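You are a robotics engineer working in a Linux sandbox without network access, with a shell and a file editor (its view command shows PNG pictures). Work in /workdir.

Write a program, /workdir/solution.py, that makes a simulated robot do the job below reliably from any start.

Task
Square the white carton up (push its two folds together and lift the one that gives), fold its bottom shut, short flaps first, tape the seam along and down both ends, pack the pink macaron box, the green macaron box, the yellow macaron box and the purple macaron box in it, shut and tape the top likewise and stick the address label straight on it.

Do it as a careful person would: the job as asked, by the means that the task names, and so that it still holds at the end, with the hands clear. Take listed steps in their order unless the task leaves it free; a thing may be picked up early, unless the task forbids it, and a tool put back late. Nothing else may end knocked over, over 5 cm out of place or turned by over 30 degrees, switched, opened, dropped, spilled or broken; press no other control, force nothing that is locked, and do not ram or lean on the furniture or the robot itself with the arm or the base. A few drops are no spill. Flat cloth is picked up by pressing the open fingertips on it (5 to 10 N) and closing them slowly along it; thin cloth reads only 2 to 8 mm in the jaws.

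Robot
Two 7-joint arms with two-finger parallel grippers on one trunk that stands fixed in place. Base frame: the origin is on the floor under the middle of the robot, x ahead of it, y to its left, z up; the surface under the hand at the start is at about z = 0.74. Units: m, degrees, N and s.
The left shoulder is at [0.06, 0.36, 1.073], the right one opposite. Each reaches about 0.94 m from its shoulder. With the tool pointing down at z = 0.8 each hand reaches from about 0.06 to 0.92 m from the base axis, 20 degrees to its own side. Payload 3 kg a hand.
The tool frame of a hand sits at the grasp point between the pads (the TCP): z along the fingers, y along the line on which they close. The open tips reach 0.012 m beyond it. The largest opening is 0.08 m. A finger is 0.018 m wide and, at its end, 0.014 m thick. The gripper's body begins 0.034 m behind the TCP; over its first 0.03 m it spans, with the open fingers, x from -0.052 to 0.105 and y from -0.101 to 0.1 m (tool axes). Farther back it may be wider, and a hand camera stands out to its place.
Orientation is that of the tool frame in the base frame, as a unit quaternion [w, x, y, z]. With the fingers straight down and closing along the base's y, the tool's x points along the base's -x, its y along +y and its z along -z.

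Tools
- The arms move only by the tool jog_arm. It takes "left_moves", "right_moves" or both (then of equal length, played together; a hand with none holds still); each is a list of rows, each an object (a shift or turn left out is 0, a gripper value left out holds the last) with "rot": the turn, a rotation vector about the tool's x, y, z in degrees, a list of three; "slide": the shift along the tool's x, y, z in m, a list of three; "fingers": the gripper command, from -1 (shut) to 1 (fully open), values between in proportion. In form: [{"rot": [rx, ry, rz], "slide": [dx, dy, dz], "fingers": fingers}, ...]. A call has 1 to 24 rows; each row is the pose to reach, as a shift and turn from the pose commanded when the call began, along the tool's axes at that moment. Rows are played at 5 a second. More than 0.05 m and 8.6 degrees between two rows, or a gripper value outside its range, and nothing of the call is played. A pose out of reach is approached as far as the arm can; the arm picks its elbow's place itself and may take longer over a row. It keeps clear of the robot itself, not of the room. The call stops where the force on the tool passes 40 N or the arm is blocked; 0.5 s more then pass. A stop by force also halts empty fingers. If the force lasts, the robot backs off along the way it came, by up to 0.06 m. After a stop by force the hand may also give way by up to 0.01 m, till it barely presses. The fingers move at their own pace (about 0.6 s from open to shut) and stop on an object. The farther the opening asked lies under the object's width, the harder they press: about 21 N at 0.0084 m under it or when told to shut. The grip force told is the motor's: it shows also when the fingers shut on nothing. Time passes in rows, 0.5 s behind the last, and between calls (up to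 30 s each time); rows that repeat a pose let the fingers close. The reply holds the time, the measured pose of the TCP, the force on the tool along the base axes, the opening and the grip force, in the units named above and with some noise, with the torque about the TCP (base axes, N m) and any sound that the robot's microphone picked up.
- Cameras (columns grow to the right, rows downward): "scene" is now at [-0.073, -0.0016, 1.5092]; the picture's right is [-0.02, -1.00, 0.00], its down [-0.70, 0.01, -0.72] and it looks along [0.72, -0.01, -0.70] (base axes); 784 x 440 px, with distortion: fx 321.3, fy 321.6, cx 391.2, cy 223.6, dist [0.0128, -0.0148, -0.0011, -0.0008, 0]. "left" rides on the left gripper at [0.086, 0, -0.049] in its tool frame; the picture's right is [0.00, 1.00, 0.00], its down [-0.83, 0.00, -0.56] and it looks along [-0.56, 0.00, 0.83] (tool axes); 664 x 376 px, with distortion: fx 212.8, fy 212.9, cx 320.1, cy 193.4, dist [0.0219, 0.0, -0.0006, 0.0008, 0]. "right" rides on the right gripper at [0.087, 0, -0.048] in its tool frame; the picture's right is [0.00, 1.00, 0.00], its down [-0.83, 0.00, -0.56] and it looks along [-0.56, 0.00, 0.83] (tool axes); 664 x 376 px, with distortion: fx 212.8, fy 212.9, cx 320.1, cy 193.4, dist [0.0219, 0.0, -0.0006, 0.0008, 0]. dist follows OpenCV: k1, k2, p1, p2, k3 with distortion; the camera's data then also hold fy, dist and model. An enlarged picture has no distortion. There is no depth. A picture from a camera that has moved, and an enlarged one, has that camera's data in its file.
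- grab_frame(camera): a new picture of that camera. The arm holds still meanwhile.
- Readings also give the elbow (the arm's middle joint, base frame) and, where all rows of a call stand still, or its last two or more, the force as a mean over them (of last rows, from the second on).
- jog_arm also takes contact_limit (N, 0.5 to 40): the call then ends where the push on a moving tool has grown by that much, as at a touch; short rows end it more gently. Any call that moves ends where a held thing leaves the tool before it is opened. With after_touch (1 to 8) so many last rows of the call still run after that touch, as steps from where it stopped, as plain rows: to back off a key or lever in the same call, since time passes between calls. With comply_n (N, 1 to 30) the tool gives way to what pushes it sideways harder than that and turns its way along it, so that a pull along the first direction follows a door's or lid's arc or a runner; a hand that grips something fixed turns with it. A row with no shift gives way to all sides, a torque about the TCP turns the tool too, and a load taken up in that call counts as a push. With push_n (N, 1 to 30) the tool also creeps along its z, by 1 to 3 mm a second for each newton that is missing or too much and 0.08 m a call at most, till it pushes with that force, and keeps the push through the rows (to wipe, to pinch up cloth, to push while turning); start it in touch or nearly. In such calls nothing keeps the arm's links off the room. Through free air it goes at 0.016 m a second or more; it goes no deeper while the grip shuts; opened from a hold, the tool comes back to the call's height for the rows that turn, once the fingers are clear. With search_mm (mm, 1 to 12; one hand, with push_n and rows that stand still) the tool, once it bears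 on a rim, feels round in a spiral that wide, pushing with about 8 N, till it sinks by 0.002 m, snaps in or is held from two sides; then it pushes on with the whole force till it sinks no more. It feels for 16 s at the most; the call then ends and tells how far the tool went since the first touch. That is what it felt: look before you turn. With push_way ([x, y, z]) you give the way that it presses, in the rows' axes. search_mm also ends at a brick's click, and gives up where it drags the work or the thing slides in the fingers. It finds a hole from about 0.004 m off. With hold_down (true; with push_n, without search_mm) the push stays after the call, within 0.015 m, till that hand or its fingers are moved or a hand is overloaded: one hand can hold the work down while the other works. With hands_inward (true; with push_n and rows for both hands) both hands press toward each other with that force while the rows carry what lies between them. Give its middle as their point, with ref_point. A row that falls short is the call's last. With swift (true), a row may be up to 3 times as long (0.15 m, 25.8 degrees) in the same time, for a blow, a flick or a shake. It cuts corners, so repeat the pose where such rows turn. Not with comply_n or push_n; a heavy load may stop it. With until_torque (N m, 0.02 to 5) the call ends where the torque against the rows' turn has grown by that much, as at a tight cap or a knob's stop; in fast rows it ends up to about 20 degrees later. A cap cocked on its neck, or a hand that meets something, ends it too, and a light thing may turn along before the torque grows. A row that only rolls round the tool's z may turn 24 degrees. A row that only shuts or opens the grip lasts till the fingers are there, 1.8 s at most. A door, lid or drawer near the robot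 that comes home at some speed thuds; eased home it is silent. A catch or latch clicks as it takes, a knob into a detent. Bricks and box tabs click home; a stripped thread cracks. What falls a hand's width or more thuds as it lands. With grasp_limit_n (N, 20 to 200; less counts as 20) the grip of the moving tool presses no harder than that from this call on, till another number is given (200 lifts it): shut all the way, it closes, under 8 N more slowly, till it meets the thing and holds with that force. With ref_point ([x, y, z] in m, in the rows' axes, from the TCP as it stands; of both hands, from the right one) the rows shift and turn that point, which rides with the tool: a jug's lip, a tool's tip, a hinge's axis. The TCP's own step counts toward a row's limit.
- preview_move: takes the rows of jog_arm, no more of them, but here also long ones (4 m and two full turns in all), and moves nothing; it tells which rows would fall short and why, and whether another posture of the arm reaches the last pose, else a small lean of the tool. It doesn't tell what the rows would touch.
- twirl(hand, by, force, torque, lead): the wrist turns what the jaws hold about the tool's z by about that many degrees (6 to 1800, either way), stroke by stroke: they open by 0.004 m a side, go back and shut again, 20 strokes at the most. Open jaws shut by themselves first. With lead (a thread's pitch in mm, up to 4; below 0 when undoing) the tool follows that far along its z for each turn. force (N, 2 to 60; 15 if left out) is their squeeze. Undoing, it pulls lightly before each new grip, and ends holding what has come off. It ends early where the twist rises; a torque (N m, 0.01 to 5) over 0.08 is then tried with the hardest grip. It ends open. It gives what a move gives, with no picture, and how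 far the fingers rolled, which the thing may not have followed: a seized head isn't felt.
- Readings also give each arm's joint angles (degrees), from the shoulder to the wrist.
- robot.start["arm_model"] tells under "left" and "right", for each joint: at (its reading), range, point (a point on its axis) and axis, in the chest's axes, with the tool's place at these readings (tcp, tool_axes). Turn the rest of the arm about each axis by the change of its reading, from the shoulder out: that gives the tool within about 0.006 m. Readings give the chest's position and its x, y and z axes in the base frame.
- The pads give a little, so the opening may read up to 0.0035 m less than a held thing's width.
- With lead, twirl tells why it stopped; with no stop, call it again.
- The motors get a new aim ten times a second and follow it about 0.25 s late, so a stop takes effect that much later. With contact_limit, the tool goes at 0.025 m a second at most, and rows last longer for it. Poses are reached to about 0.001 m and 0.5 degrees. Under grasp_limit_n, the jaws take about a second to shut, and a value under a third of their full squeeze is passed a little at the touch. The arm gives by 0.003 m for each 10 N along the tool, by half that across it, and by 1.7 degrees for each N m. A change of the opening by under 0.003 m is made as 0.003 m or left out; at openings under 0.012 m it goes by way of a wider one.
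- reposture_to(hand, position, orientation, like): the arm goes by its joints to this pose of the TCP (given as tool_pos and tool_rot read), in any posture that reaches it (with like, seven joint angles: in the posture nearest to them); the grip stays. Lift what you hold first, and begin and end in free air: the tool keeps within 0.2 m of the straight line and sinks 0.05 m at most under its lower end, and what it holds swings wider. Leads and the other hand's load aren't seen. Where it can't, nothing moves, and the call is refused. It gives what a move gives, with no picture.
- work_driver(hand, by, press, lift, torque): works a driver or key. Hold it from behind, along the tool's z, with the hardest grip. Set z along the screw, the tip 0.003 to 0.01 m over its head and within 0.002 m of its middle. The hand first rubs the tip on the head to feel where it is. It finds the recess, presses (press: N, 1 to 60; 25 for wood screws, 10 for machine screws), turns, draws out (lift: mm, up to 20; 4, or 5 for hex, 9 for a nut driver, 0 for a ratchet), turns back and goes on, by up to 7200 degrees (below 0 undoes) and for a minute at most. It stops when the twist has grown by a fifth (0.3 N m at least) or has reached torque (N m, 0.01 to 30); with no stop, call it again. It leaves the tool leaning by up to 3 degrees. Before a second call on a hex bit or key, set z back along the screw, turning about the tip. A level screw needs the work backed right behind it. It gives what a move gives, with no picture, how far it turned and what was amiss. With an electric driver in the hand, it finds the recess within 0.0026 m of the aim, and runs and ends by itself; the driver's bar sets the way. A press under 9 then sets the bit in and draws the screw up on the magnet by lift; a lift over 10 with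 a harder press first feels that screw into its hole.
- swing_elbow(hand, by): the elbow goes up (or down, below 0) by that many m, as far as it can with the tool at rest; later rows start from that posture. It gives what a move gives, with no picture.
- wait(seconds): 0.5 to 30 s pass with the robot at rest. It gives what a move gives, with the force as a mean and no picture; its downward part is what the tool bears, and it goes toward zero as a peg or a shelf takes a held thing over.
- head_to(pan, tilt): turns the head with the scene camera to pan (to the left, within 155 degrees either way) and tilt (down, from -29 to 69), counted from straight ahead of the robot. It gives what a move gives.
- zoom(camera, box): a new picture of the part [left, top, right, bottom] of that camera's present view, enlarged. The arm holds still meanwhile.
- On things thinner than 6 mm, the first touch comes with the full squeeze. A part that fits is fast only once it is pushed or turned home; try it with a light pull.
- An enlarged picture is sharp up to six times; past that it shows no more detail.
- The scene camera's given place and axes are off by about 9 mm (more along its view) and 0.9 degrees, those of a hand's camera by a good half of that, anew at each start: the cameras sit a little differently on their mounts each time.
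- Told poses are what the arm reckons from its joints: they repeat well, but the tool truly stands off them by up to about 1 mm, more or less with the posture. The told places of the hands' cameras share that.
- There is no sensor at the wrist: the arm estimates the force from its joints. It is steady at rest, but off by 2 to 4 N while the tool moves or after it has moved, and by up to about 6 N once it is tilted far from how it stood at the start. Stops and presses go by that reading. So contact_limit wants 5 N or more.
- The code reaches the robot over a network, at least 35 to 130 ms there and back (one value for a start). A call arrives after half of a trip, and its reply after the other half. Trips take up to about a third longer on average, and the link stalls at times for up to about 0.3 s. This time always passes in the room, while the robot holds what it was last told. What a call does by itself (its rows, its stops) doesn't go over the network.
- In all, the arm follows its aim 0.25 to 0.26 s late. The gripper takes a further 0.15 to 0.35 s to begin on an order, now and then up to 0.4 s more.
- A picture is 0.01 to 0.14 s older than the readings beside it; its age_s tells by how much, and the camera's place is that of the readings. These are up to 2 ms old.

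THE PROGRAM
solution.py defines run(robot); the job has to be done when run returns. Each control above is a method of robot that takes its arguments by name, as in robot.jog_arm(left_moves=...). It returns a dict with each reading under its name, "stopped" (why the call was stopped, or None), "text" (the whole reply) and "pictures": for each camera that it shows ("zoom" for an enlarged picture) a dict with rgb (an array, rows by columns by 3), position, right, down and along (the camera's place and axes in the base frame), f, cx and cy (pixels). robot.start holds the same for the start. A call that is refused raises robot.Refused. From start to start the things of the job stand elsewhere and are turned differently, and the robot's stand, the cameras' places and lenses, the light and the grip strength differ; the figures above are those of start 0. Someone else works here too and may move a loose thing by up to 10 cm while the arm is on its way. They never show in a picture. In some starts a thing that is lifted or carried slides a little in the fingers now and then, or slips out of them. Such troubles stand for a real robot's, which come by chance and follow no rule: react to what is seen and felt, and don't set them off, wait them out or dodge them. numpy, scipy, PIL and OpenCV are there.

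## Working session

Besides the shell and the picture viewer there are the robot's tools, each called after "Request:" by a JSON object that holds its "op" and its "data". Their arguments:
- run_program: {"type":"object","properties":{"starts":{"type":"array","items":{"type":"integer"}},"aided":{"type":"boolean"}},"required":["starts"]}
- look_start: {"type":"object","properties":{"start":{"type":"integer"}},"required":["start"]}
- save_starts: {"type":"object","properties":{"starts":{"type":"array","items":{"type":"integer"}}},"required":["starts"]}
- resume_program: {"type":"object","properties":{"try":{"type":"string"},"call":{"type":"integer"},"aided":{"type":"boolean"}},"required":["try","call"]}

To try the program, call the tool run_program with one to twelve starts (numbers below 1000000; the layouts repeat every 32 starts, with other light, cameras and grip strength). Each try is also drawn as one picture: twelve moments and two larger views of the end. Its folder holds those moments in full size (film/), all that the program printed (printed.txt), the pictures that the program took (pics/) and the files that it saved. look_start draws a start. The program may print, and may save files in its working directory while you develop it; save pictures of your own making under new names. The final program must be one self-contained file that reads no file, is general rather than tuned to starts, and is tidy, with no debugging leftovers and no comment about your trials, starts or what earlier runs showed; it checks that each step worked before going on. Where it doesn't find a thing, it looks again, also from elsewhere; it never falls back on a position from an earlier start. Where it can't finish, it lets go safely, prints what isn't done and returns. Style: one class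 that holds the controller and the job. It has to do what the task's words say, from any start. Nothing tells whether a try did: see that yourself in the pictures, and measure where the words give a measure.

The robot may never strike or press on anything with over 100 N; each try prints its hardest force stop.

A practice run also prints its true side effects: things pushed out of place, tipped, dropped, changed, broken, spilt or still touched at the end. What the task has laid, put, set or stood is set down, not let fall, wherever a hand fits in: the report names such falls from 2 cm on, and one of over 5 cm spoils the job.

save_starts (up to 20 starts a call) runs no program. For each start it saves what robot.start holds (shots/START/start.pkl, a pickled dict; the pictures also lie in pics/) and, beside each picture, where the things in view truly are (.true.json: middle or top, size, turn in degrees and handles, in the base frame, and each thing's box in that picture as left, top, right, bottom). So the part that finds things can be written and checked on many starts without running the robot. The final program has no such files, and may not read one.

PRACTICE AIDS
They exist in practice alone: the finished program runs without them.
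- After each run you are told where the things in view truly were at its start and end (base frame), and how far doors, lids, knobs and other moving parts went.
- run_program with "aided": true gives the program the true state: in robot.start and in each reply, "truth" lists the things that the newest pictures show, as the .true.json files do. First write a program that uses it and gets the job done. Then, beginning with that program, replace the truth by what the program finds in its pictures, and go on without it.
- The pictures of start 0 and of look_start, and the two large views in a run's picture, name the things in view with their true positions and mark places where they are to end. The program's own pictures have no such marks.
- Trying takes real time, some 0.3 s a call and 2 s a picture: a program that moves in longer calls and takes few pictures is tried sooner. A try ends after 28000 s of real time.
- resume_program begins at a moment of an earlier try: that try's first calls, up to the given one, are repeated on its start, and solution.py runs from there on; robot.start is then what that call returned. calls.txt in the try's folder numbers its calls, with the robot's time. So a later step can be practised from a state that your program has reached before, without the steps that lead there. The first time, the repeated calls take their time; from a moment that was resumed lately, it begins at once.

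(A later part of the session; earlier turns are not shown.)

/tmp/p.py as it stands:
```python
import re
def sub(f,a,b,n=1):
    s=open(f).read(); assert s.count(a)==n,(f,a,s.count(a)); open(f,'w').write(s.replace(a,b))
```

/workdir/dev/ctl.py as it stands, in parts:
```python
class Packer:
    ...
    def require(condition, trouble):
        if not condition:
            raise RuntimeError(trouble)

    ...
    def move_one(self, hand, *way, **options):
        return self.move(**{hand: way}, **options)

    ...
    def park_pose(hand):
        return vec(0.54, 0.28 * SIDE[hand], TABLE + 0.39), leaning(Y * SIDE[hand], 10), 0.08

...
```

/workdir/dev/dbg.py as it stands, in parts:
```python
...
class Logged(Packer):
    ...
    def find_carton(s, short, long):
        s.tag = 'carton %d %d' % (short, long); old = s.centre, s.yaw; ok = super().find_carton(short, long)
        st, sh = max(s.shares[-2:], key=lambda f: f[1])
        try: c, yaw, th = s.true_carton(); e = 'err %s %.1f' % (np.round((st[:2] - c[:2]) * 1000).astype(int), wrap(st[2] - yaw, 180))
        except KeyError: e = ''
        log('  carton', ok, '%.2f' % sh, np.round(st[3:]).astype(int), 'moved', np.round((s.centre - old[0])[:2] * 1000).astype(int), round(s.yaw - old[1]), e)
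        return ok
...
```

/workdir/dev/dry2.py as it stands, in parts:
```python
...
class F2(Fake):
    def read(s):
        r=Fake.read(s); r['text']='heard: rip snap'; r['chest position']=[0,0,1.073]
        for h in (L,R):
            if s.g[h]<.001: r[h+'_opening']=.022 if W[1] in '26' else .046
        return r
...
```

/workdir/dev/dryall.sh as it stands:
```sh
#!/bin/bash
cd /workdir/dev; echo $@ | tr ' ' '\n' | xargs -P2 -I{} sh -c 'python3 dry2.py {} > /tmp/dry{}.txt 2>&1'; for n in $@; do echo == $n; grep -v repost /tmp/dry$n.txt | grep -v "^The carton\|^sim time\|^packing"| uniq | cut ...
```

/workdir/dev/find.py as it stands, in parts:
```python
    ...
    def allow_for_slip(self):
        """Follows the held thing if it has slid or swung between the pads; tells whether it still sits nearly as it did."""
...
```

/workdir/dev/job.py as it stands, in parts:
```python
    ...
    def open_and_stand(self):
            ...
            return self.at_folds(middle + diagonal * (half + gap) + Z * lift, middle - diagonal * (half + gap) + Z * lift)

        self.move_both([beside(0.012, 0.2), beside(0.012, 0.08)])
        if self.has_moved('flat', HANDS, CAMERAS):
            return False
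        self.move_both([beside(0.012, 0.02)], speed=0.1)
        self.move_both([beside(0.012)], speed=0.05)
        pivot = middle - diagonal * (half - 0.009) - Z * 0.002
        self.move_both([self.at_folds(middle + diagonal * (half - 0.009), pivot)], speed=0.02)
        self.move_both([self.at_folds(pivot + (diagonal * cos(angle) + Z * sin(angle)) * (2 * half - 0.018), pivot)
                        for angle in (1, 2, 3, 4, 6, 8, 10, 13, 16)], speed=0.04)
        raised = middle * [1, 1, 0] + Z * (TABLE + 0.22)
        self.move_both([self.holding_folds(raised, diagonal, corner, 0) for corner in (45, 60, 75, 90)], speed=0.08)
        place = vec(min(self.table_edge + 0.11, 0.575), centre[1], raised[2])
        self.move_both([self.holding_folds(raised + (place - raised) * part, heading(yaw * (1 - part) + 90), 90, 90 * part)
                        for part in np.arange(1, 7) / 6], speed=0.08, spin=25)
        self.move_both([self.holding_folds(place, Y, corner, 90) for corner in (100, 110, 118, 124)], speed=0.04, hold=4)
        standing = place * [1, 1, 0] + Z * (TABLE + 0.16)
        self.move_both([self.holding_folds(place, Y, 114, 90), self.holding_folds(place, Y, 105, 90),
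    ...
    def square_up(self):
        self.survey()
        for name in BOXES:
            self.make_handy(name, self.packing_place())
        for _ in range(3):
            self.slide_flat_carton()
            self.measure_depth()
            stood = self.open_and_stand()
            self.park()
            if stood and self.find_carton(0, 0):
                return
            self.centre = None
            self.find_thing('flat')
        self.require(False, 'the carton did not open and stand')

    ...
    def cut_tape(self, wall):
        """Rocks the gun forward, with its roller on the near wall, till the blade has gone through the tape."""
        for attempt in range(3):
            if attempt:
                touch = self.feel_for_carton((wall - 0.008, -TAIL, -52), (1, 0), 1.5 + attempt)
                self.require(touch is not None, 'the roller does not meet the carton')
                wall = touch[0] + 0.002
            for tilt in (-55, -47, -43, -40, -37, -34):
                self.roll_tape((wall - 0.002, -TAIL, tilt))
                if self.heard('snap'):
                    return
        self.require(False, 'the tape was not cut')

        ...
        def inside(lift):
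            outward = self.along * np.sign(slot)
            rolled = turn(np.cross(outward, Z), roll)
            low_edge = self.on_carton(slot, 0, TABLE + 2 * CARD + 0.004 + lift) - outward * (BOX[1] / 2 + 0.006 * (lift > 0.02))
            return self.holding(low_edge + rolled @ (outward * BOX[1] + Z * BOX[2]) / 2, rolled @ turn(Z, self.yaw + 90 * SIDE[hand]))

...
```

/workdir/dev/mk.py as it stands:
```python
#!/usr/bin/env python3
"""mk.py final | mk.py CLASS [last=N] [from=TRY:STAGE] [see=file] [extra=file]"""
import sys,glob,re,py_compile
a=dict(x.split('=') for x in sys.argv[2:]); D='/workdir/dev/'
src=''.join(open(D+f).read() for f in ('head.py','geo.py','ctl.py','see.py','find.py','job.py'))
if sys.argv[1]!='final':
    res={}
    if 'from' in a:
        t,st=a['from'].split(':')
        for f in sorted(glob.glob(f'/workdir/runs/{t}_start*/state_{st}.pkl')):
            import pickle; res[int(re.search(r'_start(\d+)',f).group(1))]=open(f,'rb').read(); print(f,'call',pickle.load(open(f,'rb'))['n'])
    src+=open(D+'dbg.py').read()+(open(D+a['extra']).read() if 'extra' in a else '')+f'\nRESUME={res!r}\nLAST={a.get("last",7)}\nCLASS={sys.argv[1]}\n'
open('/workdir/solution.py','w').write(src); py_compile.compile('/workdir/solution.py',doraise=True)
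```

```bash
cd /workdir/runs; tail -25 040_start74/log.txt | cut -c1-260; cat 040_start74/stops.txt | cut -c1-900; grep -n "lower_into_carton" 040_start47/log.txt | head -30 | cut -c1-260
```

```text
#53 t83 slide_flat_carton:790<square_up:863 L[643 207 775] F[-1 0 3] o25 R[645 -9 776] F[2 0 -1] o24 | bw178 in[595 180 823] y-90
#54 t84 slide_flat_carton:791<square_up:863 L[643 207 763] F[-3 2 9] o25 R[645 -9 764] F[-2 -2 6] o25 | bw178 in[595 180 823] y-90
#55 t88 slide_flat_carton:792<square_up:863 L[506 188 763] F[2 1 8] o25 R[507 -29 765] F[4 -2 9] o24 | bw178 in[459 161 823] y-90
#56 t89 slide_flat_carton:793<square_up:863 L[503 188 820] F[0 1 3] o25 R[504 -28 821] F[1 0 1] o24 | bw178 in[459 161 823] y-90
#57 t92 park:361<slide_flat_carton:794 L[538 281 1130] F[-1 2 3] o80 R[538 -280 1129] F[-1 0 -3] o80 | in[459 161 823] y-90
  sight flat ['scene'] True 0.99 moved [ 3 -1] err [ 0 -2] 0
#60 t95 open_and_stand:827<square_up:865 L[484 296 834] F[-2 0 1] o25 R[486 -137 833] F[2 -1 0] o25 | bw178 in[459 161 823] y-90
  sight flat ('scene', 'left', 'right') True 0.70 moved [0 0] err [ 0 -1] 0
#64 t97 open_and_stand:830<square_up:865 L[484 295 774] F[-2 2 2] o25 R[487 -138 773] F[0 -1 1] o25 | bw178 in[459 161 823] y-90
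#65 t98 open_and_stand:831<square_up:865 L[484 295 754] F[-1 1 3] o25 R[486 -137 753] F[1 -1 -1] o25 | bw178 in[459 161 823] y-90
#66 t100 open_and_stand:833<square_up:865 L[484 282 754] F[0 22 4] o25 R[487 -125 752] F[2 -22 5] o25 | bw178 in[459 159 824] y-90
#67 t104 open_and_stand:834<square_up:865 L[485 266 851] F[-2 4 3] o25 R[487 -124 752] F[1 -4 0] o25 STOP stopped in row 16 (right hand): the force on the tool passed its limit at 40 N (the readings are from after th | bw157 in[462 120 868] y-91 lw23 rw23
, 6, 8, 10, 13, 16)], speed=0.04)
                    ^^^^^^^^^^^^^^^^^^^^^^^^^^^^^^^^^^^^^^^^^^^^^^^^^^^^^^^^^
  File "solution.py", line 339, in move_both
    return self.move([pair[0] for pair in pairs], [pair[1] for pair in pairs], **options)
           ~~~~~~~~~^^^^^^^^^^^^^^^^^^^^^^^^^^^^^^^^^^^^^^^^^^^^^^^^^^^^^^^^^^^^^^^^^^^^^
  File "solution.py", line 331, in move
    self.require(may_stop, trouble)
    ~~~~~~~~~~~~^^^^^^^^^^^^^^^^^^^
  File "solution.py", line 284, in require
    raise RuntimeError(trouble)
RuntimeError: stopped in row 16 (right hand): the force on the tool passed its limit at 40 N (the readings are from after the stop); the commanded pose is now the measured one

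#68 t108 park:361<let_go:1472 L[540 280 1130] F[0 1 1] o80 R[540 -278 1130] F[0 -1 -1] o80 heard: thud | bw172 in[453 101 824] y-88 lw8 rw8
#44 time: 69.2
left_tool_pos: [0.5409, 0.28, 1.1298]
left_tool_rot: [0.063, 0.703, 0.706, -0.061]
left_contact_force: [-1.3, 2.7, 0.7]
left_torque: [-0.3, -0.14, -0.03]
left_opening: 0.0799
left_gripper_force: 0.1
left_joint angles: [14.0, -13.4, -7.4, 125.3, 9.0, 67.0, -86.5]
left_elbow: [0.068, 0.3691, 1.399]
right_tool_pos: [0.7957, -0.3704, 0.7882]
right_tool_rot: [0.085, 0.727, -0.675, 0.092]
right_contact_force: [0.6, 1.7, 1.5]
right_torque: [-0.11, 0.06, 0.02]
right_opening: 0.0485
right_gripper_force: 25.8
right_joint angles: [6.9, 55.0, -6.9, 77.4, -11.7, 48.0, -83.5]
right_elbow: [0.3652, -0.3331, 1.1869]
right joints allow a turn about the tool's z of: [230.0, -140.0]
chest position: [0.0002, -0.0, 1.0729]
chest axes: [[1.0, 0.0, 0.0], [0.0, 1.0, 0.0], [0.0, 0.0, 1.0]]
head pan, tilt: [-0.1, 47.0]
stopped in row 1 (right hand): the force on the tool changed by as much as was asked; the commanded pose now lies on the row's line, as far along as the tool got
#67 time: 104.1
left_tool_pos: [0.4849, 0.2663, 0.8509]
left_tool_rot: [-0.004, 0.706, 0.708, 0.0]
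left_contact_force: [-2.4, 4.1, 3.2]
left_torque: [0.01, -0.23, -0.02]
left_opening: 0.0252
left_gripper_force: 0.1
left_joint angles: [21.2, 6.8, -8.4, 149.6, 2.0, 24.0, -78.8]
left_elbow: [0.1751, 0.3281, 1.3771]
right_tool_pos: [0.4866, -0.1244, 0.7517]
right_tool_rot: [0.002, 0.707, -0.707, 0.002]
right_contact_force: [0.6, -3.7, 0.1]
right_torque: [0.07, 0.08, 0.07]
right_opening: 0.0247
right_gripper_force: 0.1
right_joint angles: [26.6, 28.8, 1.7, 136.7, -4.5, 14.8, -57.6]
right_elbow: [0.26, -0.257, 1.31]
left joints allow a turn about the tool's z of: [130.0, -200.0]
right joints allow a turn about the tool's z of: [220.0, -190.0]
chest position: [0.0002, -0.0, 1.0729]
chest axes: [[1.0, 0.0, 0.0], [0.0, 1.0, 0.0], [0.0, 0.0, 1.0]]
head pan, tilt: [-0.1, 47.0]
stops so far: 1, the hardest at 40 N
stopped in row 16 (right hand): the force on the tool passed its limit at 40 N (the readings are from after the stop); the commanded pose is now the measured one
206:#234 t421 lower_into_carton:1368<<lambda>:1383 L[604 341 1010] F[0 0 -2] o46 pink[4 -1 21] t0 | btf-48 bw92 fbf90 ftf-48 in[532  18 748] y-14 lbf90 ltf-56 lw88
207:INJECT ('4', 'pink lower_into_carton', 2, 0.6)
208:#235 t423 lower_into_carton:1370<<lambda>:1383 L[599 154 1010] F[0 2 -2] o46 pink[4 0 21] t15 | bbf90 btf-48 bw92 fbf90 ftf-48 in[532  18 748] y-14 lbf90 ltf-56 lw88
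209:#236 t425 lower_into_carton:1370<<lambda>:1383 L[598 153 1010] F[0 1 0] o80 | bbf90 btf-48 bw92 fbf90 ftf-48 in[531  17 748] y-14 lbf90 ltf-56 lw88
228:#255 t450 lower_into_carton:1368<<lambda>:1383 L[656 286 1010] F[-1 -1 -2] o46 pink[2 2 20] t138 | btf-48 bw92 fbf90 ftf-48 in[530  -3 748] y-13 ltf-56 lw88
229:#256 t452 lower_into_carton:1370<<lambda>:1383 L[591 -6 1009] F[-1 1 0] o46 pink[1 1 20] t152 | bbf90 btf-48 bw92 fbf90 ftf-48 in[530  -3 748] y-13 lbf90 ltf-56 lw88
231:#258 t454 lower_into_carton:1372<<lambda>:1383 L[592 -6 949] F[0 1 1] o46 pink[2 1 20] t152 | bbf90 btf-48 bw92 fbf90 ftf-48 in[530  -3 748] y-13 lbf90 ltf-56 lw88 rbf90
232:#259 t460 lower_into_carton:1373<<lambda>:1383 L[598 -8 816] F[-1 1 2] o46 STOP stopped in row 5 (left hand): the force on the tool changed by as much as was asked; the commanded pose now li pink[9 0 18] t145 | bbf90 btf-48 bw92 fbf90 ftf-48 in[526  10 748
233:#260 t462 lower_into_carton:1370<<lambda>:1383 L[592 -6 1010] F[0 -1 -2] o46 pink[9 1 18] t145 | bbf90 btf-48 bw92 fbf90 ftf-48 in[526  10 748] y-8 lbf90 ltf-56 lw88 rbf90
235:#262 t464 lower_into_carton:1372<<lambda>:1383 L[593 -7 949] F[0 0 0] o46 pink[9 0 18] t155 | bbf90 btf-48 bw92 fbf90 ftf-48 in[526  10 748] y-8 lbf90 ltf-56 lw88 rbf90
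236:#263 t469 lower_into_carton:1373<<lambda>:1383 L[593 -6 840] F[1 -1 1] o46 STOP stopped in row 3 (left hand): the force on the tool changed by as much as was asked; the commanded pose now li pink[8 0 18] t155 | bbf90 btf-47 bw92 fbf90 ftf-51 in[526   8 756
237:#264 t470 lower_into_carton:1370<<lambda>:1383 L[592 -5 1008] F[-1 0 0] o46 pink[9 0 18] t155 | bbf90 btf-47 bw92 fbf90 ftf-48 in[528  12 748] y-7 lbf90 ltf-56 lw88 rbf90
239:#266 t472 lower_into_carton:1372<<lambda>:1383 L[591 -6 948] F[1 2 1] o46 pink[9 1 18] t155 | bbf90 btf-47 bw92 fbf90 ftf-48 in[528  12 748] y-7 ltf-56 rbf90 rtf-55 rw88
240:#267 t477 lower_into_carton:1373<<lambda>:1383 L[591 -7 846] F[0 1 1] o46 STOP stopped in row 3 (left hand): the force on the tool changed by as much as was asked; the commanded pose now li pink[9 1 18] t155 | bbf90 btf-47 bw92 fbf90 ftf-51 in[527  11 750]
241:#268 t479 release:709<lower_into_carton:1378 L[591 -7 846] F[0 0 3] o56 | bbf90 btf-47 bw92 fbf90 ftf-52 in[527  14 748] y-8 lbf90 rbf90 rtf-55 rw88
242:#269 t480 release:711<lower_into_carton:1378 L[583 2 867] F[0 0 0] o56 | bbf90 btf-47 bw92 fbf90 ftf-48 in[528  15 748] y-8 lbf90 rbf90 rtf-55 rw88
254:#282 t499 lower_into_carton:1368<<lambda>:1383 L[602 487 1011] F[-2 1 -2] o46 green[0 0 22] t0 | btf-47 bw92 ftf-48 in[528  15 748] y-8 ltf-56
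255:#283 t502 lower_into_carton:1370<<lambda>:1383 L[468 16 1009] F[-2 0 -2] o46 green[0 0 22] t25 | bbf90 btf-47 bw92 fbf90 ftf-48 in[528  15 748] y-8 lbf90 ltf-56 lw88
257:#285 t505 lower_into_carton:1372<<lambda>:1383 L[467 15 949] F[-1 2 -1] o46 green[0 0 22] t25 | bbf90 btf-47 bw92 fbf90 ftf-48 in[528  15 748] y-8 lbf90 ltf-56 lw88 rtf-55
258:#286 t511 lower_into_carton:1373<<lambda>:1383 L[461 17 799] F[-1 0 1] o46 green[0 0 22] t25 | bbf90 btf-47 bw92 fbf90 ftf-48 in[528  15 748] y-8 lbf90 ltf-57 lw88 rbf90
259:#287 t513 release:709<lower_into_carton:1378 L[461 17 800] F[-1 2 1] o56 green[-2 -1 27] t17 | bbf90 btf-47 bw92 fbf90 ftf-48 in[528  15 748] y-8 lbf90 ltf-58 lw88 rbf90
260:#288 t514 release:711<lower_into_carton:1378 L[470 10 821] F[-2 2 -2] o56 | bbf90 btf-47 bw92 fbf90 ftf-48 in[528  15 748] y-8 lbf90 ltf-56 lw88 rbf90
271:#300 t531 lower_into_carton:1368<<lambda>:1383 R[599 -407 1009] F[0 0 -1] o46 yellow[4 0 23] t0 | btf-47 bw92 fbf90 ftf-48 in[528  15 748] y-8 ltf-56 lw88
272:#301 t533 lower_into_carton:1370<<lambda>:1383 R[549 20 1009] F[0 0 0] o46 yellow[3 0 23] t19 | bbf90 btf-47 bw92 fbf90 ftf-48 in[528  15 748] y-8 lbf90 ltf-56 lw88
274:#303 t535 lower_into_carton:1372<<lambda>:1383 R[550 20 949] F[0 2 -1] o46 yellow[3 0 22] t19 | bbf90 btf-47 bw92 fbf90 ftf-48 in[528  15 748] y-8 lbf90 ltf-56 lw88 rtf-55
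275:#304 t541 lower_into_carton:1373<<lambda>:1383 R[550 20 827] F[1 0 0] o46 STOP stopped in row 4 (right hand): the force on the tool changed by as much as was asked; the commanded pose now l yellow[4 0 23] t19 | bbf90 btf-47 bw92 fbf90 ftf-48 in[529  15 748
276:#305 t542 lower_into_carton:1370<<lambda>:1383 R[550 20 1009] F[0 2 -1] o46 yellow[4 0 23] t19 | bbf90 btf-47 bw92 fbf90 ftf-48 in[529  15 748] y-8 lbf90 ltf-56 lw88 rtf-55
278:#307 t544 lower_into_carton:1372<<lambda>:1383 R[550 20 950] F[0 2 0] o46 yellow[4 -1 23] t19 | bbf90 btf-47 bw92 fbf90 ftf-48 in[529  15 748] y-8 lbf90 ltf-56 lw88 rtf-55
279:#308 t550 lower_into_carton:1373<<lambda>:1383 R[551 20 827] F[0 1 -1] o46 STOP stopped in row 4 (right hand): the force on the tool changed by as much as was asked; the commanded pose now l yellow[4 0 22] t19 | bbf90 btf-47 bw92 fbf90 ftf-48 in[530  16 74
280:#309 t551 lower_into_carton:1370<<lambda>:1383 R[549 19 1010] F[1 0 -1] o46 yellow[5 -1 22] t19 | bbf90 btf-47 bw92 fbf90 ftf-48 in[530  16 748] y-8 lbf90 ltf-56 lw88 rtf-55
```

```bash
cd /workdir/dev; cp job.py job_040.bak; cat > /tmp/q.py <<'EOF'
exec(open('/tmp/p.py').read())
sub('job.py',"""pivot)], speed=0.02)""","""pivot)], speed=0.02, may_stop=True)""")
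sub('job.py',"""for angle in (1, 2, 3, 4, 6, 8, 10, 13, 16)], speed=0.04)""","""for angle in (1, 2, 3, 4, 6, 8, 10, 13, 16)], speed=0.04, may_stop=True)""")
sub('job.py',"""        for _ in range(3):
            self.move_one(hand, inside(0.21))
            self.allow_for_slip()
""","""        for attempt in range(3):
            if attempt:
                self.move_one(hand, inside(0.21), (self.park_pose(hand)[0], self.aim[hand][1]))
                self.require(self.find_carton(-56, -46), 'the carton is no longer open')
            self.move_one(hand, inside(0.21))
            self.allow_for_slip()
""")
EOF
python3 /tmp/q.py; ./mk.py Logged; ./dryall.sh 0 1
```

```text
== 0
== 1
drawn pink [0.0176 0.0177 0.    ]
```

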